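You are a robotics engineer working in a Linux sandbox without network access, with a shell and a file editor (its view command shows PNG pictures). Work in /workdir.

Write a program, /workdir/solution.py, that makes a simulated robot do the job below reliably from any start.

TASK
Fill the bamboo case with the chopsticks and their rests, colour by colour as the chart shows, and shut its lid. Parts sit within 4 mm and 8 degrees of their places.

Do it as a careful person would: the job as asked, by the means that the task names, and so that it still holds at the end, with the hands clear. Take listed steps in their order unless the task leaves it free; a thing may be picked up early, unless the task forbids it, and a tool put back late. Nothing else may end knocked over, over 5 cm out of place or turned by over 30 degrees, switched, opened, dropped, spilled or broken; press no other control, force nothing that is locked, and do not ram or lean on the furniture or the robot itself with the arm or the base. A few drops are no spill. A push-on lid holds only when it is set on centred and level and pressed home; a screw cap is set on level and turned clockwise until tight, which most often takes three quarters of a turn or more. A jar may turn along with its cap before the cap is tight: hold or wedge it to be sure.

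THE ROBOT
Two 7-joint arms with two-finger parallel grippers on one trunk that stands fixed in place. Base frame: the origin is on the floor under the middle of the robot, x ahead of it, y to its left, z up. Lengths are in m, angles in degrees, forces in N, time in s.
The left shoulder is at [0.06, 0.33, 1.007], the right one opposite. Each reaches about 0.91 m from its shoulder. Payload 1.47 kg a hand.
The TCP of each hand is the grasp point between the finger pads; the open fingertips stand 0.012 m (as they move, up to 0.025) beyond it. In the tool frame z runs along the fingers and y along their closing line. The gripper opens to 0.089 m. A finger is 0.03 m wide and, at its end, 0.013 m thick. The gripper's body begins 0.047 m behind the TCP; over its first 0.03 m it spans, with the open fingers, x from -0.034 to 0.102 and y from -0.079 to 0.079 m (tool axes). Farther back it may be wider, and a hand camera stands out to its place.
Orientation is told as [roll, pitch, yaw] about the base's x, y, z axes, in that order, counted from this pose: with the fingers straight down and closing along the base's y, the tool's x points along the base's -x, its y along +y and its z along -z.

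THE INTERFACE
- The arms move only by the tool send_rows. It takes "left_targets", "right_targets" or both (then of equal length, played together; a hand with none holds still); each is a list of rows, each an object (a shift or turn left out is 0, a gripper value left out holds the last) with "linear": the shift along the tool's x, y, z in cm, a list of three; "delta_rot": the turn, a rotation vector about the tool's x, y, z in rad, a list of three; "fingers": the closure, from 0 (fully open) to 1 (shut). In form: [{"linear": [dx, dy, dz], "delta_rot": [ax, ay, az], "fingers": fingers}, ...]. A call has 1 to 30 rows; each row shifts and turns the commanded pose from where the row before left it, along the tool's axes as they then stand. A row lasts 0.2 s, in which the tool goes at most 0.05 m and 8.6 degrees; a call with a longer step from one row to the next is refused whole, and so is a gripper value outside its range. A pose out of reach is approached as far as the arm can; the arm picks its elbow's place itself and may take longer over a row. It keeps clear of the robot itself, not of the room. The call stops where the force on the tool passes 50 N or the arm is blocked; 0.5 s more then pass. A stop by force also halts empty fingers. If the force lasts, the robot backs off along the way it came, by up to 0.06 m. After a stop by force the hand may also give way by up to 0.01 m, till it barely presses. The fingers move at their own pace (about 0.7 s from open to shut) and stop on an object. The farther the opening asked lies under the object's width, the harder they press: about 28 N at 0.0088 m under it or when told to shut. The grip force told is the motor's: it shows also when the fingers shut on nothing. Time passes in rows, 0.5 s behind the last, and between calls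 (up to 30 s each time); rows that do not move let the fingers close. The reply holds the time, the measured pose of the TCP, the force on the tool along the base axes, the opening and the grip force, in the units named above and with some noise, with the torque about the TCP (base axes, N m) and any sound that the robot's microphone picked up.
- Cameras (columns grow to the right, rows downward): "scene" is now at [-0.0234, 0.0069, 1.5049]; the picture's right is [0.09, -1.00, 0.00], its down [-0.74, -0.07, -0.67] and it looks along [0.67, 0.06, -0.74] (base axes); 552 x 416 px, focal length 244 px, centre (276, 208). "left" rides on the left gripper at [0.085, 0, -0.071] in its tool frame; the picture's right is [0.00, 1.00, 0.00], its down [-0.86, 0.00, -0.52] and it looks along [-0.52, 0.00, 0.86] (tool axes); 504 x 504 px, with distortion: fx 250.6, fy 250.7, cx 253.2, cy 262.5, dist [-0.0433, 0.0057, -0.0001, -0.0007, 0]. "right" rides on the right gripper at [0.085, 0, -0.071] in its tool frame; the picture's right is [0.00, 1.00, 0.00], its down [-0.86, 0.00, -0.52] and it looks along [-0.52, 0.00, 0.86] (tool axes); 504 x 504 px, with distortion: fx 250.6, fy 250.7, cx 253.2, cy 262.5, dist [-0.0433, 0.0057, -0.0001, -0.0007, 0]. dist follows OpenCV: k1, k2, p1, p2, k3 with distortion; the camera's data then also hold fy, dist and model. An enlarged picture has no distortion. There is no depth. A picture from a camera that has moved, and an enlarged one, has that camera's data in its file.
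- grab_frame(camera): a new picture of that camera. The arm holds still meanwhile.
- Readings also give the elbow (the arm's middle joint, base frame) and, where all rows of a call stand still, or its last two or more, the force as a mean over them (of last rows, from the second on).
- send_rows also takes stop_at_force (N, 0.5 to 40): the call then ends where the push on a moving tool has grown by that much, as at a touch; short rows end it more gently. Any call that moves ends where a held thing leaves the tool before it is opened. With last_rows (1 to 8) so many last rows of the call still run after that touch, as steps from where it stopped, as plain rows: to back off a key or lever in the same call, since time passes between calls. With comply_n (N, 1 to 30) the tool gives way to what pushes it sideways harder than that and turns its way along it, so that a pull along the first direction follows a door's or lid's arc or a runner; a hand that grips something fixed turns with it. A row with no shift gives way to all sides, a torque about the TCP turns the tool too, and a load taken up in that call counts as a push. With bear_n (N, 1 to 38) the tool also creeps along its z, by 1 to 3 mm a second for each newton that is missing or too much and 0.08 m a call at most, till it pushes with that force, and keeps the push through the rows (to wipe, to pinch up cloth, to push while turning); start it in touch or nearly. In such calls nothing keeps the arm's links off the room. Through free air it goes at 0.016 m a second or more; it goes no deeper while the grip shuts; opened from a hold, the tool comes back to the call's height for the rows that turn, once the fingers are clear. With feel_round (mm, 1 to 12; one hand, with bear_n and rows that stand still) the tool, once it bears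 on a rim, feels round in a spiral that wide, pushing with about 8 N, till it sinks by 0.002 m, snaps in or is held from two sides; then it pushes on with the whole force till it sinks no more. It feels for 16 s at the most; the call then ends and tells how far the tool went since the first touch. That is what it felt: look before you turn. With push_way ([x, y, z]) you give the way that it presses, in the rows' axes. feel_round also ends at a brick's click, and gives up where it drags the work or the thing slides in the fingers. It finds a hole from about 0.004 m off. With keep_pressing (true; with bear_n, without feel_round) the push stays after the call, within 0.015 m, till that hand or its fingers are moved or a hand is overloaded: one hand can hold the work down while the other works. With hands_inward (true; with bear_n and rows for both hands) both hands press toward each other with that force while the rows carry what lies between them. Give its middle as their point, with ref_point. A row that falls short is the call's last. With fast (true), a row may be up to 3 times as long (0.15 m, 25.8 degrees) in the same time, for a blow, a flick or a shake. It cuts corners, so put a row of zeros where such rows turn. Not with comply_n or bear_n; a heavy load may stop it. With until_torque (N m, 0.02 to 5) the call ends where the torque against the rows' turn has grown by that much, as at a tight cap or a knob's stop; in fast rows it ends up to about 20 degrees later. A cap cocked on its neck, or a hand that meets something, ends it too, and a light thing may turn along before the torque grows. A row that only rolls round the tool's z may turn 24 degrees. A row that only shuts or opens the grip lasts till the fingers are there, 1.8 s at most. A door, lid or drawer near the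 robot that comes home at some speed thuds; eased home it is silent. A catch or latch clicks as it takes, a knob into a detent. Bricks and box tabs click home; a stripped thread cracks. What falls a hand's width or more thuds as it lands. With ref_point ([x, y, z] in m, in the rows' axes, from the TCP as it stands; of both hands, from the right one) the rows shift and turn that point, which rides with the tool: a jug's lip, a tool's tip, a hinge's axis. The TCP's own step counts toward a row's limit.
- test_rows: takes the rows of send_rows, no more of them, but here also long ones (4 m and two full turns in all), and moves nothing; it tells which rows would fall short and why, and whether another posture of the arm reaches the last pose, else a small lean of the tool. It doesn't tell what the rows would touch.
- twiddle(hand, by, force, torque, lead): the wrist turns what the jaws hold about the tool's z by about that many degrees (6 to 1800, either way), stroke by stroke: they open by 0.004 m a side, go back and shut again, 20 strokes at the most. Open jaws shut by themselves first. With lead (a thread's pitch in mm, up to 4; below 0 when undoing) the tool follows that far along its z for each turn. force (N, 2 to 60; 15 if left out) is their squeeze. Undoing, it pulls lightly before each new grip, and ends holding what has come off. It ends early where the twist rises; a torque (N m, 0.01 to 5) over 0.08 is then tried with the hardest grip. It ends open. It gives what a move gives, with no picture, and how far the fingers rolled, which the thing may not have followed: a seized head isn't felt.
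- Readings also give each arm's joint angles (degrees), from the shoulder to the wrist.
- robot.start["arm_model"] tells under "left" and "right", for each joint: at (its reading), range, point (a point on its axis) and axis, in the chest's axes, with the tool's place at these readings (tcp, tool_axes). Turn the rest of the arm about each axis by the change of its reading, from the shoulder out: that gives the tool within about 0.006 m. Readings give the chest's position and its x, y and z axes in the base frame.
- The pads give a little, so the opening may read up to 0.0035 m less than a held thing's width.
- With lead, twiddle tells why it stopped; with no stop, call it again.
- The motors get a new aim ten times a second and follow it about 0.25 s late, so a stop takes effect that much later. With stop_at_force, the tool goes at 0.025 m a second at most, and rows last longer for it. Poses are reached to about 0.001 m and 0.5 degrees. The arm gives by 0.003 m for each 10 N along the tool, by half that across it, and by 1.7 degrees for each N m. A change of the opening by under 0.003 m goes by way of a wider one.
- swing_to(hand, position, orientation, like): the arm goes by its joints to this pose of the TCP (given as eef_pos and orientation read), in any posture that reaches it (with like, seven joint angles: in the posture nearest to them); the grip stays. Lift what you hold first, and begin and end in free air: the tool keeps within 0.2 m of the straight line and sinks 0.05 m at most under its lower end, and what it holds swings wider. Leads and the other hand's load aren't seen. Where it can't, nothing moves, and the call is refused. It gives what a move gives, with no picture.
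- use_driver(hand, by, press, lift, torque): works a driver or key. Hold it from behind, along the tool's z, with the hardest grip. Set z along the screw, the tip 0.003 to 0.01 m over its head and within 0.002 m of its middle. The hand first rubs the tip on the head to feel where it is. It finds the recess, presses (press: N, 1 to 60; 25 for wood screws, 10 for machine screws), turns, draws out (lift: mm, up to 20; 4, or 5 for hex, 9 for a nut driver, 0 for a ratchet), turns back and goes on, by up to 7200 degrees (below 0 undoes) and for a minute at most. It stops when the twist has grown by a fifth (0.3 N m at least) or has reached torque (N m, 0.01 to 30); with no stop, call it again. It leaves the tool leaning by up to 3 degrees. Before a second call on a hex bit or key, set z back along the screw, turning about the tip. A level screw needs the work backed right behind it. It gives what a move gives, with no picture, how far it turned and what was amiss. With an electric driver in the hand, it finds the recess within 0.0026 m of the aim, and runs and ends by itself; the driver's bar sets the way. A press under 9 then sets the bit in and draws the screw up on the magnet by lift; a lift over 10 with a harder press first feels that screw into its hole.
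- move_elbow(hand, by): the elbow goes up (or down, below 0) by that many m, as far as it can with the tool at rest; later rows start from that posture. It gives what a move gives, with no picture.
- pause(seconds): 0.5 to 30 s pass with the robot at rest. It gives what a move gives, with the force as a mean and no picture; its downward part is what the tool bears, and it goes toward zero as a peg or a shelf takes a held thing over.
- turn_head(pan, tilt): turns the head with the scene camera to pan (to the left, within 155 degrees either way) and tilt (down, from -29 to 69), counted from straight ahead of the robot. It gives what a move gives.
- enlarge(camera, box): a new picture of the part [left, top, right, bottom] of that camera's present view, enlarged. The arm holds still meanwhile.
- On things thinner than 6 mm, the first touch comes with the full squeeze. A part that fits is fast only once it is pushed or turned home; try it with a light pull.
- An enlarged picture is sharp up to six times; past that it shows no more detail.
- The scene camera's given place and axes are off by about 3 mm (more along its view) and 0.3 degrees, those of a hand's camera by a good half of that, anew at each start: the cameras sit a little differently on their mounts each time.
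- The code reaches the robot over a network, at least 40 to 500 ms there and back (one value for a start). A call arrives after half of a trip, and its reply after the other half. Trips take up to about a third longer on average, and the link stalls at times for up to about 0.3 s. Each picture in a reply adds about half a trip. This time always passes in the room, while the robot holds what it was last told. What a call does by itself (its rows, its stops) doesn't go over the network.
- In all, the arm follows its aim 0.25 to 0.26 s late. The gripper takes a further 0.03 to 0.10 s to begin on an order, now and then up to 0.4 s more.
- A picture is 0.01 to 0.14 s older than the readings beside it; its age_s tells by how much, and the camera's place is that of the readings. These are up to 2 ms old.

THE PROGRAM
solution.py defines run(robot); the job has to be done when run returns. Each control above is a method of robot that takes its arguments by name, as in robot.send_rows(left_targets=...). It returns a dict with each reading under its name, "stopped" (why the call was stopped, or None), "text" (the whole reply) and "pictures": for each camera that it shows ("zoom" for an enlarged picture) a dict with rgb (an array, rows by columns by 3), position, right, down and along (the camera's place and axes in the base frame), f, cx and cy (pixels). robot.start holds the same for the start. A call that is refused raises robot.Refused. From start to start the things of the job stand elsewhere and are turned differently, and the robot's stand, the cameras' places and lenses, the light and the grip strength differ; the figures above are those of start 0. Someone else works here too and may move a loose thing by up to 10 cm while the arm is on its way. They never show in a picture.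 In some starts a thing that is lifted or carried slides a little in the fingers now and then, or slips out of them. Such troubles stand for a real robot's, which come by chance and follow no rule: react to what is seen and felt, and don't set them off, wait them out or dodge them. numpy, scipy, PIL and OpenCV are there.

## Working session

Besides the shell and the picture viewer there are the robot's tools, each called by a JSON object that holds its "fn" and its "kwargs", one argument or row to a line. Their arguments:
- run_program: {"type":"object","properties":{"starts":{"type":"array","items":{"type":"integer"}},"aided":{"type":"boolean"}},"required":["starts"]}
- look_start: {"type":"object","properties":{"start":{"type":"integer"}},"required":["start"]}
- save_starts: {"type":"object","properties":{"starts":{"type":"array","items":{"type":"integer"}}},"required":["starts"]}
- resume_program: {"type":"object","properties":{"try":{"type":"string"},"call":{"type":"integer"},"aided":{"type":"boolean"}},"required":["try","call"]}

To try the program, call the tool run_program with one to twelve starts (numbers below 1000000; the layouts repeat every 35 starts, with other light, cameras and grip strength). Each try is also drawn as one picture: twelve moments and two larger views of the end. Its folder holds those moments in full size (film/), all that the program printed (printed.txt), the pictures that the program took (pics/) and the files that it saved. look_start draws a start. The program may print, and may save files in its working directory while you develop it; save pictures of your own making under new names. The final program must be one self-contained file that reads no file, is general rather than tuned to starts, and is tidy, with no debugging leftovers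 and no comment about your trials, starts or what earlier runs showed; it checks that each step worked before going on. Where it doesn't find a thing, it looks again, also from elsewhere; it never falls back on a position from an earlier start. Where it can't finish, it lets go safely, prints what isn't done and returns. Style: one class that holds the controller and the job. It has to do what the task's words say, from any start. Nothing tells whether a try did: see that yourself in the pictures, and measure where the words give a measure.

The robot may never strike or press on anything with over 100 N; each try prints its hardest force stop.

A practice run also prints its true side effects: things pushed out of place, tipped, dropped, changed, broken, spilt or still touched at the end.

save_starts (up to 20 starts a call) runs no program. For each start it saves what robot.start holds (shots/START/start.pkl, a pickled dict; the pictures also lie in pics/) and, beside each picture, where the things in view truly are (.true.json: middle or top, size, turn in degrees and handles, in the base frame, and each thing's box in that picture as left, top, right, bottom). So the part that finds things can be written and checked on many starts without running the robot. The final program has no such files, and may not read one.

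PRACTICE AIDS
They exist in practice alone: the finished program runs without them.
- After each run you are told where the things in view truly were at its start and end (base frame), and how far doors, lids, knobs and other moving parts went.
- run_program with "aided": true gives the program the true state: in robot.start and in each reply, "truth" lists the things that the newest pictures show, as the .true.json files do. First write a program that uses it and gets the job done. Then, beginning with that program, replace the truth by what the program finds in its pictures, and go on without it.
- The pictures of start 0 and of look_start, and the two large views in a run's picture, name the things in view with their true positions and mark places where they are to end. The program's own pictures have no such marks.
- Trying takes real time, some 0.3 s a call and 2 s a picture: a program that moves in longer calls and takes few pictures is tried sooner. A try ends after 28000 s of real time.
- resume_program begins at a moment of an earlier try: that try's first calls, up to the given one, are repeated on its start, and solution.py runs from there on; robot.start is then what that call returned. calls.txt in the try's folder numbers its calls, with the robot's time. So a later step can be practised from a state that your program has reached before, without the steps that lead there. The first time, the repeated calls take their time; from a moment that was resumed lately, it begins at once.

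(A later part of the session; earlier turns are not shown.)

{"fn": "run_program", "kwargs": {
  "starts": [1120,1121,1122,1123,1124,1125,1126,1127,1128,1129,1130,1131],
  "aided": true
}}

```text
start 1120: the program ran to its end; ended at 1303 s after 590 calls; force stops 0; side effects: none; picture: runs/025_start1120/film.png
truly, at the start (base frame, m): bamboo case middle [0.703, 0.061, 0.753], turned -87.0 degrees; red chopstick rest middle [0.557, -0.047, 0.748], turned -106.0 degrees; red chopstick middle [0.75, 0.383, 0.758], turned 0.0 degrees; red chopstick middle [0.75, -0.185, 0.758], turned 180.0 degrees; yellow chopstick rest middle [0.555, 0.436, 0.748], turned -54.0 degrees; yellow chopstick middle [0.75, 0.327, 0.758], turned 0.0 degrees; yellow chopstick middle [0.75, -0.241, 0.758], turned 180.0 degrees; green chopstick rest middle [0.593, -0.237, 0.748], turned 13.0 degrees; green chopstick middle [0.75, 0.411, 0.758], turned 0.0 degrees; green chopstick middle [0.75, -0.213, 0.758], turned 180.0 degrees; blue chopstick rest middle [0.57, 0.343, 0.748], turned 65.0 degrees; blue chopstick middle [0.75, 0.299, 0.758], turned 0.0 degrees; blue chopstick middle [0.75, -0.157, 0.758], turned 180.0 degrees; black chopstick rest middle [0.538, -0.154, 0.748], turned 107.0 degrees; black chopstick middle [0.75, 0.355, 0.758], turned 0.0 degrees; black chopstick middle [0.75, -0.129, 0.758], turned 180.0 degrees
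truly, at the end (base frame, m): bamboo case middle [0.703, 0.061, 0.753], turned -87.0 degrees; red chopstick rest middle [0.772, 0.182, 0.753], turned 94.0 degrees; red chopstick middle [0.773, 0.03, 0.758], turned -87.0 degrees; red chopstick middle [0.788, 0.033, 0.758], turned -87.0 degrees; yellow chopstick rest middle [0.733, 0.179, 0.753], turned -87.0 degrees; yellow chopstick middle [0.735, 0.029, 0.758], turned -87.0 degrees; yellow chopstick middle [0.751, 0.03, 0.758], turned -87.0 degrees; green chopstick rest middle [0.593, -0.237, 0.748], turned 13.0 degrees; green chopstick middle [0.75, 0.411, 0.758], turned 0.0 degrees; green chopstick middle [0.75, -0.213, 0.758], turned 180.0 degrees; blue chopstick rest middle [0.57, 0.343, 0.748], turned 65.0 degrees; blue chopstick middle [0.752, 0.3, 0.758], turned 0.0 degrees; blue chopstick middle [0.75, -0.157, 0.758], turned 180.0 degrees; black chopstick rest middle [0.538, -0.154, 0.748], turned 107.0 degrees; black chopstick middle [0.75, 0.355, 0.758], turned 0.0 degrees; black chopstick middle [0.75, -0.129, 0.758], turned 180.0 degrees
Not done: ENOUGH. 6 of 15 parts are packed and the lid isn't shut.

start 1121: the program ran to its end; ended at 974 s after 581 calls; force stops 0; side effects: none; picture: runs/025_start1121/film.png
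truly, at the start (base frame, m): bamboo case middle [0.638, 0.108, 0.753], turned -97.0 degrees; red chopstick rest middle [0.498, -0.097, 0.748], turned -32.0 degrees; red chopstick middle [0.7, 0.383, 0.758], turned 0.0 degrees; red chopstick middle [0.7, -0.185, 0.758], turned 180.0 degrees; yellow chopstick rest middle [0.565, 0.453, 0.748], turned 9.0 degrees; yellow chopstick middle [0.7, 0.327, 0.758], turned 0.0 degrees; yellow chopstick middle [0.7, -0.241, 0.758], turned 180.0 degrees; green chopstick rest middle [0.535, -0.227, 0.748], turned 25.0 degrees; green chopstick middle [0.7, 0.411, 0.758], turned 0.0 degrees; green chopstick middle [0.7, -0.213, 0.758], turned 180.0 degrees; blue chopstick rest middle [0.504, 0.368, 0.748], turned -52.0 degrees; blue chopstick middle [0.7, 0.299, 0.758], turned 0.0 degrees; blue chopstick middle [0.7, -0.157, 0.758], turned 180.0 degrees; black chopstick rest middle [0.548, -0.133, 0.748], turned -88.0 degrees; black chopstick middle [0.7, 0.355, 0.758], turned 0.0 degrees; black chopstick middle [0.7, -0.129, 0.758], turned 180.0 degrees
truly, at the end (base frame, m): bamboo case middle [0.638, 0.108, 0.753], turned -97.0 degrees; red chopstick rest middle [0.726, 0.215, 0.753], turned 83.0 degrees; red chopstick middle [0.717, 0.064, 0.758], turned -97.0 degrees; red chopstick middle [0.702, 0.067, 0.758], turned -97.0 degrees; yellow chopstick rest middle [0.688, 0.219, 0.753], turned 83.0 degrees; yellow chopstick middle [0.664, 0.07, 0.758], turned -97.0 degrees; yellow chopstick middle [0.68, 0.068, 0.758], turned -97.0 degrees; green chopstick rest middle [0.651, 0.223, 0.753], turned 84.0 degrees; green chopstick middle [0.626, 0.076, 0.758], turned -96.0 degrees; green chopstick middle [0.643, 0.072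, 0.758], turned -97.0 degrees; blue chopstick rest middle [0.504, 0.368, 0.748], turned -52.0 degrees; blue chopstick middle [0.7, 0.299, 0.758], turned 0.0 degrees; blue chopstick middle [0.699, -0.157, 0.758], turned 180.0 degrees; black chopstick rest middle [0.548, -0.133, 0.748], turned -88.0 degrees; black chopstick middle [0.7, 0.355, 0.758], turned 0.0 degrees; black chopstick middle [0.7, -0.129, 0.758], turned 180.0 degrees
Not done: ENOUGH. 9 of 15 parts are packed and the lid isn't shut.

start 1122: the program ran to its end; ended at 544 s after 338 calls; force stops 0; side effects: none; picture: runs/025_start1122/film.png
truly, at the start (base frame, m): bamboo case middle [0.651, 0.053, 0.753], turned -100.0 degrees; red chopstick rest middle [0.482, -0.158, 0.748], turned -19.0 degrees; red chopstick middle [0.7, 0.333, 0.758], turned 0.0 degrees; red chopstick middle [0.7, -0.235, 0.758], turned -180.0 degrees; yellow chopstick rest middle [0.5, 0.355, 0.748], turned 156.0 degrees; yellow chopstick middle [0.7, 0.277, 0.758], turned 0.0 degrees; yellow chopstick middle [0.7, -0.291, 0.758], turned -180.0 degrees; green chopstick rest middle [0.491, -0.303, 0.748], turned -175.0 degrees; green chopstick middle [0.7, 0.361, 0.758], turned 0.0 degrees; green chopstick middle [0.7, -0.263, 0.758], turned -180.0 degrees; blue chopstick rest middle [0.509, 0.273, 0.748], turned 65.0 degrees; blue chopstick middle [0.7, 0.249, 0.758], turned 0.0 degrees; blue chopstick middle [0.7, -0.207, 0.758], turned -180.0 degrees; black chopstick rest middle [0.499, -0.253, 0.748], turned 7.0 degrees; black chopstick middle [0.7, 0.305, 0.758], turned 0.0 degrees; black chopstick middle [0.7, -0.179, 0.758], turned -180.0 degrees
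truly, at the end (base frame, m): bamboo case middle [0.651, 0.053, 0.753], turned -100.0 degrees; red chopstick rest middle [0.746, 0.156, 0.753], turned -98.0 degrees; red chopstick middle [0.728, 0.005, 0.758], turned -100.0 degrees; red chopstick middle [0.712, 0.008, 0.758], turned -100.0 degrees; yellow chopstick rest middle [0.5, 0.355, 0.748], turned 156.0 degrees; yellow chopstick middle [0.675, 0.015, 0.758], turned -100.0 degrees; yellow chopstick middle [0.691, 0.013, 0.758], turned -99.0 degrees; green chopstick rest middle [0.491, -0.303, 0.748], turned -175.0 degrees; green chopstick middle [0.7, 0.361, 0.758], turned 0.0 degrees; green chopstick middle [0.7, -0.263, 0.758], turned -180.0 degrees; blue chopstick rest middle [0.509, 0.273, 0.748], turned 65.0 degrees; blue chopstick middle [0.7, 0.249, 0.758], turned 0.0 degrees; blue chopstick middle [0.7, -0.207, 0.758], turned -180.0 degrees; black chopstick rest middle [0.499, -0.253, 0.748], turned 7.0 degrees; black chopstick middle [0.7, 0.305, 0.758], turned 0.0 degrees; black chopstick middle [0.7, -0.179, 0.758], turned -180.0 degrees
Not done: ENOUGH. 5 of 15 parts are packed and the lid isn't shut.

start 1123: the program ran to its end; ended at 1068 s after 555 calls; force stops 0; side effects: none; picture: runs/025_start1123/film.png
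truly, at the start (base frame, m): bamboo case middle [0.595, 0.133, 0.753], turned -90.0 degrees; red chopstick rest middle [0.504, -0.101, 0.748], turned -62.0 degrees; red chopstick middle [0.7, 0.433, 0.758], turned 0.0 degrees; red chopstick middle [0.7, -0.135, 0.758], turned 180.0 degrees; yellow chopstick rest middle [0.529, 0.499, 0.748], turned -113.0 degrees; yellow chopstick middle [0.7, 0.377, 0.758], turned 0.0 degrees; yellow chopstick middle [0.7, -0.191, 0.758], turned 180.0 degrees; green chopstick rest middle [0.494, -0.173, 0.748], turned 37.0 degrees; green chopstick middle [0.7, 0.461, 0.758], turned 0.0 degrees; green chopstick middle [0.7, -0.163, 0.758], turned 180.0 degrees; blue chopstick rest middle [0.49, 0.345, 0.748], turned 36.0 degrees; blue chopstick middle [0.7, 0.349, 0.758], turned 0.0 degrees; blue chopstick middle [0.7, -0.107, 0.758], turned 180.0 degrees; black chopstick rest middle [0.558, -0.129, 0.748], turned -81.0 degrees; black chopstick middle [0.7, 0.405, 0.758], turned 0.0 degrees; black chopstick middle [0.7, -0.079, 0.758], turned 180.0 degrees
truly, at the end (base frame, m): bamboo case middle [0.596, 0.133, 0.753], turned -90.0 degrees; red chopstick rest middle [0.672, 0.249, 0.753], turned 91.0 degrees; red chopstick middle [0.68, 0.1, 0.758], turned -90.0 degrees; red chopstick middle [0.665, 0.098, 0.758], turned -90.0 degrees; yellow chopstick rest middle [0.633, 0.249, 0.753], turned 90.0 degrees; yellow chopstick middle [0.626, 0.099, 0.758], turned -90.0 degrees; yellow chopstick middle [0.643, 0.098, 0.758], turned -90.0 degrees; green chopstick rest middle [0.595, 0.25, 0.753], turned -90.0 degrees; green chopstick middle [0.589, 0.098, 0.758], turned -90.0 degrees; green chopstick middle [0.603, 0.098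, 0.758], turned -90.0 degrees; blue chopstick rest middle [0.49, 0.345, 0.748], turned 36.0 degrees; blue chopstick middle [0.7, 0.349, 0.758], turned 0.0 degrees; blue chopstick middle [0.7, -0.107, 0.758], turned 180.0 degrees; black chopstick rest middle [0.558, -0.129, 0.748], turned -81.0 degrees; black chopstick middle [0.7, 0.405, 0.758], turned 0.0 degrees; black chopstick middle [0.7, -0.079, 0.758], turned 180.0 degrees
Not done: ENOUGH. 9 of 15 parts are packed and the lid isn't shut.

start 1124: the program ran to its end; ended at 967 s after 581 calls; force stops 0; side effects: none; picture: runs/025_start1124/film.png
truly, at the start (base frame, m): bamboo case middle [0.617, 0.17, 0.753], turned -92.0 degrees; red chopstick rest middle [0.472, -0.054, 0.748], turned 27.0 degrees; red chopstick middle [0.7, 0.433, 0.758], turned 0.0 degrees; red chopstick middle [0.7, -0.135, 0.758], turned -180.0 degrees; yellow chopstick rest middle [0.512, 0.496, 0.748], turned 75.0 degrees; yellow chopstick middle [0.7, 0.377, 0.758], turned 0.0 degrees; yellow chopstick middle [0.7, -0.191, 0.758], turned -180.0 degrees; green chopstick rest middle [0.469, -0.162, 0.748], turned 39.0 degrees; green chopstick middle [0.7, 0.461, 0.758], turned 0.0 degrees; green chopstick middle [0.7, -0.163, 0.758], turned -180.0 degrees; blue chopstick rest middle [0.472, 0.365, 0.748], turned -88.0 degrees; blue chopstick middle [0.7, 0.349, 0.758], turned 0.0 degrees; blue chopstick middle [0.7, -0.107, 0.758], turned -180.0 degrees; black chopstick rest middle [0.539, -0.165, 0.748], turned -35.0 degrees; black chopstick middle [0.7, 0.405, 0.758], turned 0.0 degrees; black chopstick middle [0.7, -0.079, 0.758], turned -180.0 degrees
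truly, at the end (base frame, m): bamboo case middle [0.592, 0.147, 0.753], turned -91.0 degrees; red chopstick rest middle [0.671, 0.263, 0.753], turned 89.0 degrees; red chopstick middle [0.661, 0.112, 0.758], turned -91.0 degrees; red chopstick middle [0.676, 0.111, 0.758], turned -91.0 degrees; yellow chopstick rest middle [0.631, 0.262, 0.753], turned 89.0 degrees; yellow chopstick middle [0.622, 0.113, 0.758], turned -91.0 degrees; yellow chopstick middle [0.639, 0.113, 0.758], turned -91.0 degrees; green chopstick rest middle [0.595, 0.264, 0.753], turned 89.0 degrees; green chopstick middle [0.585, 0.113, 0.758], turned -91.0 degrees; green chopstick middle [0.601, 0.112, 0.758], turned -91.0 degrees; blue chopstick rest middle [0.472, 0.365, 0.748], turned -88.0 degrees; blue chopstick middle [0.7, 0.349, 0.758], turned 0.0 degrees; blue chopstick middle [0.7, -0.107, 0.758], turned -180.0 degrees; black chopstick rest middle [0.539, -0.165, 0.748], turned -35.0 degrees; black chopstick middle [0.7, 0.405, 0.758], turned 0.0 degrees; black chopstick middle [0.7, -0.079, 0.758], turned -180.0 degrees
Not done: ENOUGH. 9 of 15 parts are packed and the lid isn't shut.

start 1125: the program ran to its end; ended at 851 s after 499 calls; force stops 0; side effects: none; picture: runs/025_start1125/film.png
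truly, at the start (base frame, m): bamboo case middle [0.66, 0.266, 0.753], turned -9.0 degrees; red chopstick rest middle [0.525, 0.097, 0.748], turned 129.0 degrees; red chopstick middle [0.7, 0.533, 0.758], turned 0.0 degrees; red chopstick middle [0.7, -0.035, 0.758], turned 180.0 degrees; yellow chopstick rest middle [0.536, 0.604, 0.748], turned -136.0 degrees; yellow chopstick middle [0.7, 0.477, 0.758], turned 0.0 degrees; yellow chopstick middle [0.7, -0.091, 0.758], turned 180.0 degrees; green chopstick rest middle [0.549, 0.013, 0.748], turned -126.0 degrees; green chopstick middle [0.7, 0.561, 0.758], turned 0.0 degrees; green chopstick middle [0.7, -0.063, 0.758], turned 180.0 degrees; blue chopstick rest middle [0.525, 0.447, 0.748], turned 26.0 degrees; blue chopstick middle [0.7, 0.449, 0.758], turned 0.0 degrees; blue chopstick middle [0.7, -0.007, 0.758], turned 180.0 degrees; black chopstick rest middle [0.501, 0.019, 0.748], turned -76.0 degrees; black chopstick middle [0.7, 0.505, 0.758], turned 0.0 degrees; black chopstick middle [0.7, 0.021, 0.758], turned 180.0 degrees
truly, at the end (base frame, m): bamboo case middle [0.656, 0.235, 0.753], turned -9.0 degrees; red chopstick rest middle [0.554, 0.329, 0.753], turned 171.0 degrees; red chopstick middle [0.701, 0.297, 0.758], turned -9.0 degrees; red chopstick middle [0.704, 0.312, 0.758], turned -10.0 degrees; yellow chopstick rest middle [0.547, 0.291, 0.753], turned 171.0 degrees; yellow chopstick middle [0.697, 0.274, 0.758], turned -9.0 degrees; yellow chopstick middle [0.695, 0.26, 0.758], turned -9.0 degrees; green chopstick rest middle [0.54, 0.253, 0.753], turned 171.0 degrees; green chopstick middle [0.688, 0.222, 0.758], turned -9.0 degrees; green chopstick middle [0.69, 0.237, 0.758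], turned -9.0 degrees; blue chopstick rest middle [0.525, 0.447, 0.748], turned 26.0 degrees; blue chopstick middle [0.682, 0.184, 0.758], turned -10.0 degrees; blue chopstick middle [0.684, 0.2, 0.758], turned -9.0 degrees; black chopstick rest middle [0.501, 0.019, 0.748], turned -76.0 degrees; black chopstick middle [0.7, 0.505, 0.758], turned 0.0 degrees; black chopstick middle [0.7, 0.021, 0.758], turned 180.0 degrees
Not done: ENOUGH. 11 of 15 parts are packed and the lid isn't shut.

start 1126: the program ran to its end; ended at 940 s after 607 calls; force stops 0; side effects: none; picture: runs/025_start1126/film.png
truly, at the start (base frame, m): bamboo case middle [0.707, 0.041, 0.753], turned -91.0 degrees; red chopstick rest middle [0.556, -0.147, 0.748], turned -179.0 degrees; red chopstick middle [0.75, 0.333, 0.758], turned 0.0 degrees; red chopstick middle [0.75, -0.235, 0.758], turned 180.0 degrees; yellow chopstick rest middle [0.543, 0.381, 0.748], turned 124.0 degrees; yellow chopstick middle [0.75, 0.277, 0.758], turned 0.0 degrees; yellow chopstick middle [0.75, -0.291, 0.758], turned 180.0 degrees; green chopstick rest middle [0.544, -0.282, 0.748], turned 29.0 degrees; green chopstick middle [0.75, 0.361, 0.758], turned 0.0 degrees; green chopstick middle [0.75, -0.263, 0.758], turned 180.0 degrees; blue chopstick rest middle [0.528, 0.188, 0.748], turned -95.0 degrees; blue chopstick middle [0.75, 0.249, 0.758], turned 0.0 degrees; blue chopstick middle [0.75, -0.207, 0.758], turned 180.0 degrees; black chopstick rest middle [0.582, -0.215, 0.748], turned -16.0 degrees; black chopstick middle [0.75, 0.305, 0.758], turned 0.0 degrees; black chopstick middle [0.75, -0.179, 0.758], turned 180.0 degrees
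truly, at the end (base frame, m): bamboo case middle [0.68, 0.017, 0.753], turned -90.0 degrees; red chopstick rest middle [0.758, 0.134, 0.753], turned 91.0 degrees; red chopstick middle [0.765, -0.017, 0.758], turned -90.0 degrees; red chopstick middle [0.748, -0.017, 0.758], turned -90.0 degrees; yellow chopstick rest middle [0.719, 0.133, 0.753], turned 89.0 degrees; yellow chopstick middle [0.726, -0.017, 0.758], turned -90.0 degrees; yellow chopstick middle [0.71, -0.017, 0.758], turned -90.0 degrees; green chopstick rest middle [0.68, 0.133, 0.753], turned 89.0 degrees; green chopstick middle [0.689, -0.017, 0.758], turned -90.0 degrees; green chopstick middle [0.672, -0.017, 0.758], turned -91.0 degrees; blue chopstick rest middle [0.528, 0.188, 0.748], turned -95.0 degrees; blue chopstick middle [0.649, -0.017, 0.758], turned -90.0 degrees; blue chopstick middle [0.75, -0.207, 0.758], turned 180.0 degrees; black chopstick rest middle [0.582, -0.215, 0.748], turned -15.0 degrees; black chopstick middle [0.75, 0.305, 0.758], turned 0.0 degrees; black chopstick middle [0.75, -0.179, 0.758], turned 180.0 degrees
Not done: ENOUGH. 10 of 15 parts are packed and the lid isn't shut.

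start 1127: the program ran to its end; ended at 1153 s after 715 calls; force stops 0; side effects: none; picture: runs/025_start1127/film.png
truly, at the start (base frame, m): bamboo case middle [0.605, 0.085, 0.753], turned -90.0 degrees; red chopstick rest middle [0.502, -0.136, 0.748], turned 65.0 degrees; red chopstick middle [0.7, 0.383, 0.758], turned 0.0 degrees; red chopstick middle [0.7, -0.185, 0.758], turned 180.0 degrees; yellow chopstick rest middle [0.511, 0.424, 0.748], turned -96.0 degrees; yellow chopstick middle [0.7, 0.327, 0.758], turned 0.0 degrees; yellow chopstick middle [0.7, -0.241, 0.758], turned 180.0 degrees; green chopstick rest middle [0.504, -0.245, 0.748], turned -12.0 degrees; green chopstick middle [0.7, 0.411, 0.758], turned 0.0 degrees; green chopstick middle [0.7, -0.213, 0.758], turned 180.0 degrees; blue chopstick rest middle [0.524, 0.33, 0.748], turned 122.0 degrees; blue chopstick middle [0.7, 0.299, 0.758], turned 0.0 degrees; blue chopstick middle [0.7, -0.157, 0.758], turned 180.0 degrees; black chopstick rest middle [0.511, -0.188, 0.748], turned -6.0 degrees; black chopstick middle [0.7, 0.355, 0.758], turned 0.0 degrees; black chopstick middle [0.7, -0.129, 0.758], turned 180.0 degrees
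truly, at the end (base frame, m): bamboo case middle [0.606, 0.085, 0.753], turned -90.0 degrees; red chopstick rest middle [0.683, 0.202, 0.753], turned -90.0 degrees; red chopstick middle [0.691, 0.052, 0.758], turned -90.0 degrees; red chopstick middle [0.673, 0.051, 0.758], turned -90.0 degrees; yellow chopstick rest middle [0.645, 0.201, 0.753], turned 90.0 degrees; yellow chopstick middle [0.636, 0.052, 0.758], turned -90.0 degrees; yellow chopstick middle [0.653, 0.05, 0.758], turned -90.0 degrees; green chopstick rest middle [0.606, 0.202, 0.753], turned -91.0 degrees; green chopstick middle [0.614, 0.051, 0.758], turned -90.0 degrees; green chopstick middle [0.599, 0.05, 0.758], turned -90.0 degrees; blue chopstick rest middle [0.568, 0.201, 0.753], turned 89.0 degrees; blue chopstick middle [0.561, 0.051, 0.758], turned -90.0 degrees; blue chopstick middle [0.577, 0.05, 0.758], turned -90.0 degrees; black chopstick rest middle [0.511, -0.188, 0.748], turned -6.0 degrees; black chopstick middle [0.7, 0.355, 0.758], turned 0.0 degrees; black chopstick middle [0.7, -0.129, 0.758], turned 180.0 degrees
Not done: ENOUGH. 12 of 15 parts are packed and the lid isn't shut.

start 1128: the program ran to its end; ended at 1273 s after 800 calls; force stops 0; side effects: none; picture: runs/025_start1128/film.png
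truly, at the start (base frame, m): bamboo case middle [0.72, 0.149, 0.753], turned -19.0 degrees; red chopstick rest middle [0.595, -0.116, 0.748], turned 127.0 degrees; red chopstick middle [0.75, 0.433, 0.758], turned 0.0 degrees; red chopstick middle [0.75, -0.135, 0.758], turned 180.0 degrees; yellow chopstick rest middle [0.596, 0.509, 0.748], turned -34.0 degrees; yellow chopstick middle [0.75, 0.377, 0.758], turned 0.0 degrees; yellow chopstick middle [0.75, -0.191, 0.758], turned 180.0 degrees; green chopstick rest middle [0.601, -0.188, 0.748], turned 55.0 degrees; green chopstick middle [0.75, 0.461, 0.758], turned 0.0 degrees; green chopstick middle [0.75, -0.163, 0.758], turned 180.0 degrees; blue chopstick rest middle [0.569, 0.359, 0.748], turned -100.0 degrees; blue chopstick middle [0.75, 0.349, 0.758], turned 0.0 degrees; blue chopstick middle [0.75, -0.107, 0.758], turned 180.0 degrees; black chopstick rest middle [0.533, -0.167, 0.748], turned 162.0 degrees; black chopstick middle [0.75, 0.405, 0.758], turned 0.0 degrees; black chopstick middle [0.75, -0.079, 0.758], turned 180.0 degrees
truly, at the end (base frame, m): bamboo case middle [0.708, 0.115, 0.753], turned -19.0 degrees; red chopstick rest middle [0.623, 0.224, 0.753], turned 161.0 degrees; red chopstick middle [0.762, 0.169, 0.758], turned -19.0 degrees; red chopstick middle [0.768, 0.184, 0.758], turned -19.0 degrees; yellow chopstick rest middle [0.61, 0.188, 0.753], turned 161.0 degrees; yellow chopstick middle [0.751, 0.133, 0.758], turned -19.0 degrees; yellow chopstick middle [0.755, 0.148, 0.758], turned -19.0 degrees; green chopstick rest middle [0.598, 0.153, 0.753], turned 161.0 degrees; green chopstick middle [0.738, 0.097, 0.758], turned -19.0 degrees; green chopstick middle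 [0.742, 0.112, 0.758], turned -19.0 degrees; blue chopstick rest middle [0.586, 0.118, 0.753], turned -19.0 degrees; blue chopstick middle [0.725, 0.061, 0.758], turned -19.0 degrees; blue chopstick middle [0.73, 0.076, 0.758], turned -19.0 degrees; black chopstick rest middle [0.573, 0.08, 0.753], turned 162.0 degrees; black chopstick middle [0.718, 0.039, 0.758], turned -19.0 degrees; black chopstick middle [0.713, 0.025, 0.758], turned -19.0 degrees
Not done: ENOUGH. 15 of 15 parts are packed and the lid isn't shut.

start 1129: the program ran to its end; ended at 1744 s after 528 calls; force stops 0; side effects: stick red b on the floor; picture: runs/025_start1129/film.png
truly, at the start (base frame, m): bamboo case middle [0.597, 0.258, 0.753], turned -95.0 degrees; red chopstick rest middle [0.503, 0.044, 0.748], turned 90.0 degrees; red chopstick middle [0.65, 0.533, 0.758], turned 0.0 degrees; red chopstick middle [0.65, -0.035, 0.758], turned 180.0 degrees; yellow chopstick rest middle [0.499, 0.481, 0.748], turned -87.0 degrees; yellow chopstick middle [0.65, 0.477, 0.758], turned 0.0 degrees; yellow chopstick middle [0.65, -0.091, 0.758], turned 180.0 degrees; green chopstick rest middle [0.427, -0.099, 0.748], turned 17.0 degrees; green chopstick middle [0.65, 0.561, 0.758], turned 0.0 degrees; green chopstick middle [0.65, -0.063, 0.758], turned 180.0 degrees; blue chopstick rest middle [0.429, 0.552, 0.748], turned 94.0 degrees; blue chopstick middle [0.65, 0.449, 0.758], turned 0.0 degrees; blue chopstick middle [0.65, -0.007, 0.758], turned 180.0 degrees; black chopstick rest middle [0.483, -0.052, 0.748], turned 28.0 degrees; black chopstick middle [0.65, 0.505, 0.758], turned 0.0 degrees; black chopstick middle [0.65, 0.021, 0.758], turned 180.0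 degrees
truly, at the end (base frame, m): bamboo case middle [0.597, 0.258, 0.753], turned -95.0 degrees; red chopstick rest middle [0.503, 0.044, 0.748], turned 90.0 degrees; red chopstick middle [0.678, 0.218, 0.758], turned -95.0 degrees; red chopstick middle [0.615, -0.739, 0.003], turned -100.0 degrees; yellow chopstick rest middle [0.499, 0.481, 0.748], turned -87.0 degrees; yellow chopstick middle [0.65, 0.477, 0.758], turned 0.0 degrees; yellow chopstick middle [0.65, -0.091, 0.758], turned 180.0 degrees; green chopstick rest middle [0.427, -0.099, 0.748], turned 17.0 degrees; green chopstick middle [0.65, 0.561, 0.758], turned 0.0 degrees; green chopstick middle [0.65, -0.063, 0.758], turned 180.0 degrees; blue chopstick rest middle [0.429, 0.552, 0.748], turned 94.0 degrees; blue chopstick middle [0.65, 0.449, 0.758], turned 0.0 degrees; blue chopstick middle [0.65, -0.007, 0.758], turned 180.0 degrees; black chopstick rest middle [0.483, -0.052, 0.748], turned 28.0 degrees; black chopstick middle [0.65, 0.505, 0.758], turned 0.0 degrees; black chopstick middle [0.65, 0.021, 0.758], turned 180.0 degrees
Not done: FILL FAILED. 1 of 15 parts are packed and the lid isn't shut.

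start 1130: the program ran to its end; ended at 845 s after 490 calls; force stops 0; side effects: none; picture: runs/025_start1130/film.png
truly, at the start (base frame, m): bamboo case middle [0.639, 0.069, 0.753], turned -92.0 degrees; red chopstick rest middle [0.485, -0.041, 0.748], turned 86.0 degrees; red chopstick middle [0.7, 0.383, 0.758], turned 0.0 degrees; red chopstick middle [0.7, -0.185, 0.758], turned 180.0 degrees; yellow chopstick rest middle [0.499, 0.379, 0.748], turned -26.0 degrees; yellow chopstick middle [0.7, 0.327, 0.758], turned 0.0 degrees; yellow chopstick middle [0.7, -0.241, 0.758], turned 180.0 degrees; green chopstick rest middle [0.538, -0.259, 0.748], turned 22.0 degrees; green chopstick middle [0.7, 0.411, 0.758], turned 0.0 degrees; green chopstick middle [0.7, -0.213, 0.758], turned 180.0 degrees; blue chopstick rest middle [0.544, 0.288, 0.748], turned 71.0 degrees; blue chopstick middle [0.7, 0.299, 0.758], turned 0.0 degrees; blue chopstick middle [0.7, -0.157, 0.758], turned 180.0 degrees; black chopstick rest middle [0.523, -0.198, 0.748], turned 12.0 degrees; black chopstick middle [0.7, 0.355, 0.758], turned 0.0 degrees; black chopstick middle [0.7, -0.129, 0.758], turned 180.0 degrees
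truly, at the end (base frame, m): bamboo case middle [0.639, 0.069, 0.753], turned -92.0 degrees; red chopstick rest middle [0.719, 0.184, 0.753], turned -92.0 degrees; red chopstick middle [0.705, 0.033, 0.758], turned -92.0 degrees; red chopstick middle [0.723, 0.033, 0.758], turned -92.0 degrees; yellow chopstick rest middle [0.681, 0.184, 0.753], turned -92.0 degrees; yellow chopstick middle [0.668, 0.034, 0.758], turned -92.0 degrees; yellow chopstick middle [0.683, 0.033, 0.758], turned -92.0 degrees; green chopstick rest middle [0.613, 0.073, 0.753], turned -93.0 degrees; green chopstick middle [0.631, 0.035, 0.758], turned -92.0 degrees; green chopstick middle [0.646, 0.035, 0.758], turned -92.0 degrees; blue chopstick rest middle [0.544, 0.288, 0.748], turned 71.0 degrees; blue chopstick middle [0.7, 0.299, 0.758], turned 0.0 degrees; blue chopstick middle [0.7, -0.157, 0.758], turned 180.0 degrees; black chopstick rest middle [0.523, -0.198, 0.748], turned 12.0 degrees; black chopstick middle [0.7, 0.355, 0.758], turned 0.0 degrees; black chopstick middle [0.7, -0.129, 0.758], turned 180.0 degrees
Not done: FILL FAILED. 8 of 15 parts are packed and the lid isn't shut.

start 1131: the program ran to its end; ended at 654 s after 434 calls; force stops 0; side effects: none; picture: runs/025_start1131/film.png
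truly, at the start (base frame, m): bamboo case middle [0.585, 0.037, 0.753], turned -75.0 degrees; red chopstick rest middle [0.489, -0.17, 0.748], turned 25.0 degrees; red chopstick middle [0.65, 0.333, 0.758], turned 0.0 degrees; red chopstick middle [0.65, -0.235, 0.758], turned 180.0 degrees; yellow chopstick rest middle [0.451, 0.404, 0.748], turned 35.0 degrees; yellow chopstick middle [0.65, 0.277, 0.758], turned 0.0 degrees; yellow chopstick middle [0.65, -0.291, 0.758], turned 180.0 degrees; green chopstick rest middle [0.478, -0.319, 0.748], turned -9.0 degrees; green chopstick middle [0.65, 0.361, 0.758], turned 0.0 degrees; green chopstick middle [0.65, -0.263, 0.758], turned 180.0 degrees; blue chopstick rest middle [0.466, 0.292, 0.748], turned -167.0 degrees; blue chopstick middle [0.65, 0.249, 0.758], turned 0.0 degrees; blue chopstick middle [0.65, -0.207, 0.758], turned 180.0 degrees; black chopstick rest middle [0.462, -0.241, 0.748], turned -98.0 degrees; black chopstick middle [0.65, 0.305, 0.758], turned 0.0 degrees; black chopstick middle [0.65, -0.179, 0.758], turned 180.0 degrees
truly, at the end (base frame, m): bamboo case middle [0.587, 0.037, 0.753], turned -75.0 degrees; red chopstick rest middle [0.631, 0.171, 0.753], turned -75.0 degrees; red chopstick middle [0.661, 0.023, 0.758], turned -75.0 degrees; red chopstick middle [0.678, 0.026, 0.758], turned -75.0 degrees; yellow chopstick rest middle [0.594, 0.159, 0.753], turned -75.0 degrees; yellow chopstick middle [0.641, 0.017, 0.758], turned -75.0 degrees; yellow chopstick middle [0.624, 0.012, 0.758], turned -75.0 degrees; green chopstick rest middle [0.557, 0.151, 0.753], turned -75.0 degrees; green chopstick middle [0.604, 0.006, 0.758], turned -75.0 degrees; green chopstick middle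 [0.589, 0.003, 0.758], turned -75.0 degrees; blue chopstick rest middle [0.466, 0.292, 0.748], turned -167.0 degrees; blue chopstick middle [0.65, 0.249, 0.758], turned 0.0 degrees; blue chopstick middle [0.65, -0.207, 0.758], turned 180.0 degrees; black chopstick rest middle [0.462, -0.241, 0.748], turned -98.0 degrees; black chopstick middle [0.65, 0.305, 0.758], turned 0.0 degrees; black chopstick middle [0.65, -0.179, 0.758], turned 180.0 degrees
Not done: ENOUGH. 9 of 15 parts are packed and the lid isn't shut.
```

```bash
cd /workdir && ls && cat fin.py && wc -l src/*.py && python sm.py 025 | tail -120
```

```text
dev_a.py
dev_b.py
dev_c.py
dev_d.py
dev_e.py
dev_f.py
dev_head.py
drop_m.py
drops.py
ed.py
ends.py
ev.py
fin.py
fit28.pkl
lib0.py
m.png
m2.png
meas.py
meas2.py
meas3.py
meas4.py
mk.sh
mm.py
mont.py
o1.txt
o2.txt
off_lid.py
offline.py
pics
rect.py
replay.py
runs
shots
sm.py
solution.py
src
src_017
src_019
src_022
src_023
src_pre_e3
st.py
start0
t1.py
t10.py
t11.py
t12.py
t13.py
t14.py
t15.py
t16.py
t17.py
t18.py
t2.py
t3.py
t4.py
t5.py
t6.py
t7.py
t8.py
t9.py
t_blk.py
t_cal.py
t_case.py
t_chart.py
t_col.py
t_col2.py
t_div.py
t_drop.py
t_ex.py
t_gap.py
t_hov.py
t_lid.py
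t_p.py
t_part.py
t_plan.py
t_rec.py
t_reg.py
t_res.py
t_settle.py
t_spot.py
t_sv.py
t_up.py
t_y.py
tab.py
tr.py
# builds the final solution.py from src without the debug calls
import glob,re,ast
src=''.join(open(f).read() for f in sorted(glob.glob('/workdir/src/*.py')))
out=[]
for l in src.split('\n'):
    s=l.strip()
    if s.startswith('log(') or re.match(r'if .*: log\(',s) or re.match(r'\w+ = \w+; log\(',s): continue
    out.append(l)
s='\n'.join(out).rstrip('\n')+'\n\n\ndef run(robot):\n    CasePacker(robot).do_job()\n'
assert not re.search(r'(?<![.\w])log\(',s) and 'self.err' not in s and 'sound(' not in s
ast.parse(s)
open('/workdir/solution.py','w').write(s)
print(len(s.split('\n')),'lines; longest',max(map(len,s.split('\n'))))
   132 src/a_head.py
   383 src/b_motion.py
   181 src/c_plan.py
   201 src/d_act.py
    98 src/e_lid.py
   242 src/f_see.py
   253 src/g_find.py
   312 src/h_job.py
  1802 total
1120 END 1870 INJECTED SEARCH CLOSER ROLL again:redr CLOSER ROLL again:redr/stop NO ROUTE CLOSER ROLL again:redr/stop NO ROUTE CLOSER ROLL again:redr/stop NO ROUTE CLOSER ROLL again:redr/stop INJECTED SEARCH CLOSER ROLL again:yellowc INJECTED SEARCH CLOSER ROLL again:yellowr NO ROUTE CLOSER ROLL again:yellowr/stop NO ROUTE CLOSER ROLL again:yellowr/stop NO ROUTE CLOSER ROLL again:yellowr RECOVERED TROUBLE NOT DONE
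1121 END 1550 CLOSER INJECTED SEARCH CLOSER ROLL again:redc INJECTED SEARCH CLOSER ROLL again:greenc feel:greenr0.000 again:greenr INJECTED SEARCH CLOSER*2 ROLL again:greenr CLOSER ROLL again:greenr/stop CLOSER ROLL again:greenr/stop feel:greenr0.000 RECOVERED TROUBLE NOT DONE
1122 END 997 INJECTED SEARCH CLOSER ROLL again:redr feel:redr0.076 INJECTED SEARCH CLOSER ROLL again:yellowc INJECTED SEARCH CLOSER ROLL again:yellowc RECOVERED TROUBLE NOT DONE
1123 END 1642 CLOSER INJECTED SEARCH CLOSER ROLL again:redc INJECTED SEARCH CLOSER ROLL again:yellowr again:yellowr/stop INJECTED SEARCH CLOSER ROLL again:greenr CLOSER ROLL again:greenr/stop CLOSER ROLL again:greenr/stop RECOVERED TROUBLE NOT DONE
1124 END 1556 CLOSER INJECTED SEARCH CLOSER ROLL again:redr CLOSER ROLL again:redr/stop CLOSER ROLL again:redr/stop feel:redr0.076 INJECTED SEARCH CLOSER ROLL CLOSER*2 ROLL ROOM REGAIN CLOSER ROLL again:yellowc INJECTED SEARCH CLOSER ROLL again:greenr RECOVERED TROUBLE NOT DONE
1125 END 1436 INJECTED SEARCH CLOSER ROLL again:yellowr INJECTED SEARCH CLOSER ROLL again:greenr CLOSER ROOM feel:bluec-0.030 REGAIN INJECTED SEARCH CLOSER ROLL again:bluec RECOVERED TROUBLE NOT DONE
1126 END 1475 feel:redr0.076 INJECTED SEARCH CLOSER ROLL CLOSER*2 ROLL ROOM REGAIN CLOSER ROLL again:yellowr feel:yellowr0.038 INJECTED SEARCH CLOSER ROLL again:greenr CLOSER ROLL again:greenr/stop CLOSER ROLL again:greenr/stop MOVED?:bluec-0.030 again:bluec INJECTED SEARCH CLOSER ROLL again:bluec RECOVERED TROUBLE NOT DONE
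1127 END 1727 MOVE FAILED CLOSER ROLL again:yellowc INJECTED SEARCH CLOSER ROLL again:yellowr CLOSER ROLL again:yellowr/stop INJECTED SEARCH CLOSER ROLL again:greenr INJECTED SEARCH CLOSER ROLL again:bluer CLOSER ROLL again:bluer/stop MOVE FAILED CLOSER ROLL again:bluer CLOSER ROLL again:bluer/stop CLOSER ROLL again:bluer/stop RECOVERED TROUBLE NOT DONE
1128 END 1957 CLOSER again:redc/stop again:yellowc/stop again:greenc/stop feel:greenr0.000 again:bluec/stop CLOSER ROOM feel:bluec-0.030 REGAIN INJECTED SEARCH CLOSER ROLL again:bluer feel:bluer-0.038 INJECTED SEARCH CLOSER ROLL again:blackc/stop INJECTED SEARCH CLOSER ROLL again:blackr CLOSER MIRAGE SEARCH CLOSER ROLL again:blackr RECOVERED TROUBLE NOT DONE
1129 END 3037 INJECTED SEARCH REGAIN again:redc INJECTED SEARCH REGAIN CLOSER ROLL again:redc SEARCH REGAIN SEARCH REGAIN CLOSER MIRAGE CLOSER MIRAGE CLOSER MIRAGE TROUBLE FILL FAILED NOT DONE FILL FAILED
1130 END 1362 CLOSER INJECTED SEARCH CLOSER ROLL again:yellowr INJECTED SEARCH CLOSER ROLL again:greenc INJECTED SEARCH CLOSER ROLL CLOSER*2 ROLL ROOM SEARCH REGAIN CLOSER*2 ROLL ROOM TROUBLE FILL FAILED NOT DONE FILL FAILED
1131 END 1272 INJECTED SEARCH CLOSER ROLL again:yellowr INJECTED SEARCH CLOSER ROLL again:greenc INJECTED SEARCH CLOSER ROLL again:greenr RECOVERED TROUBLE NOT DONE
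```

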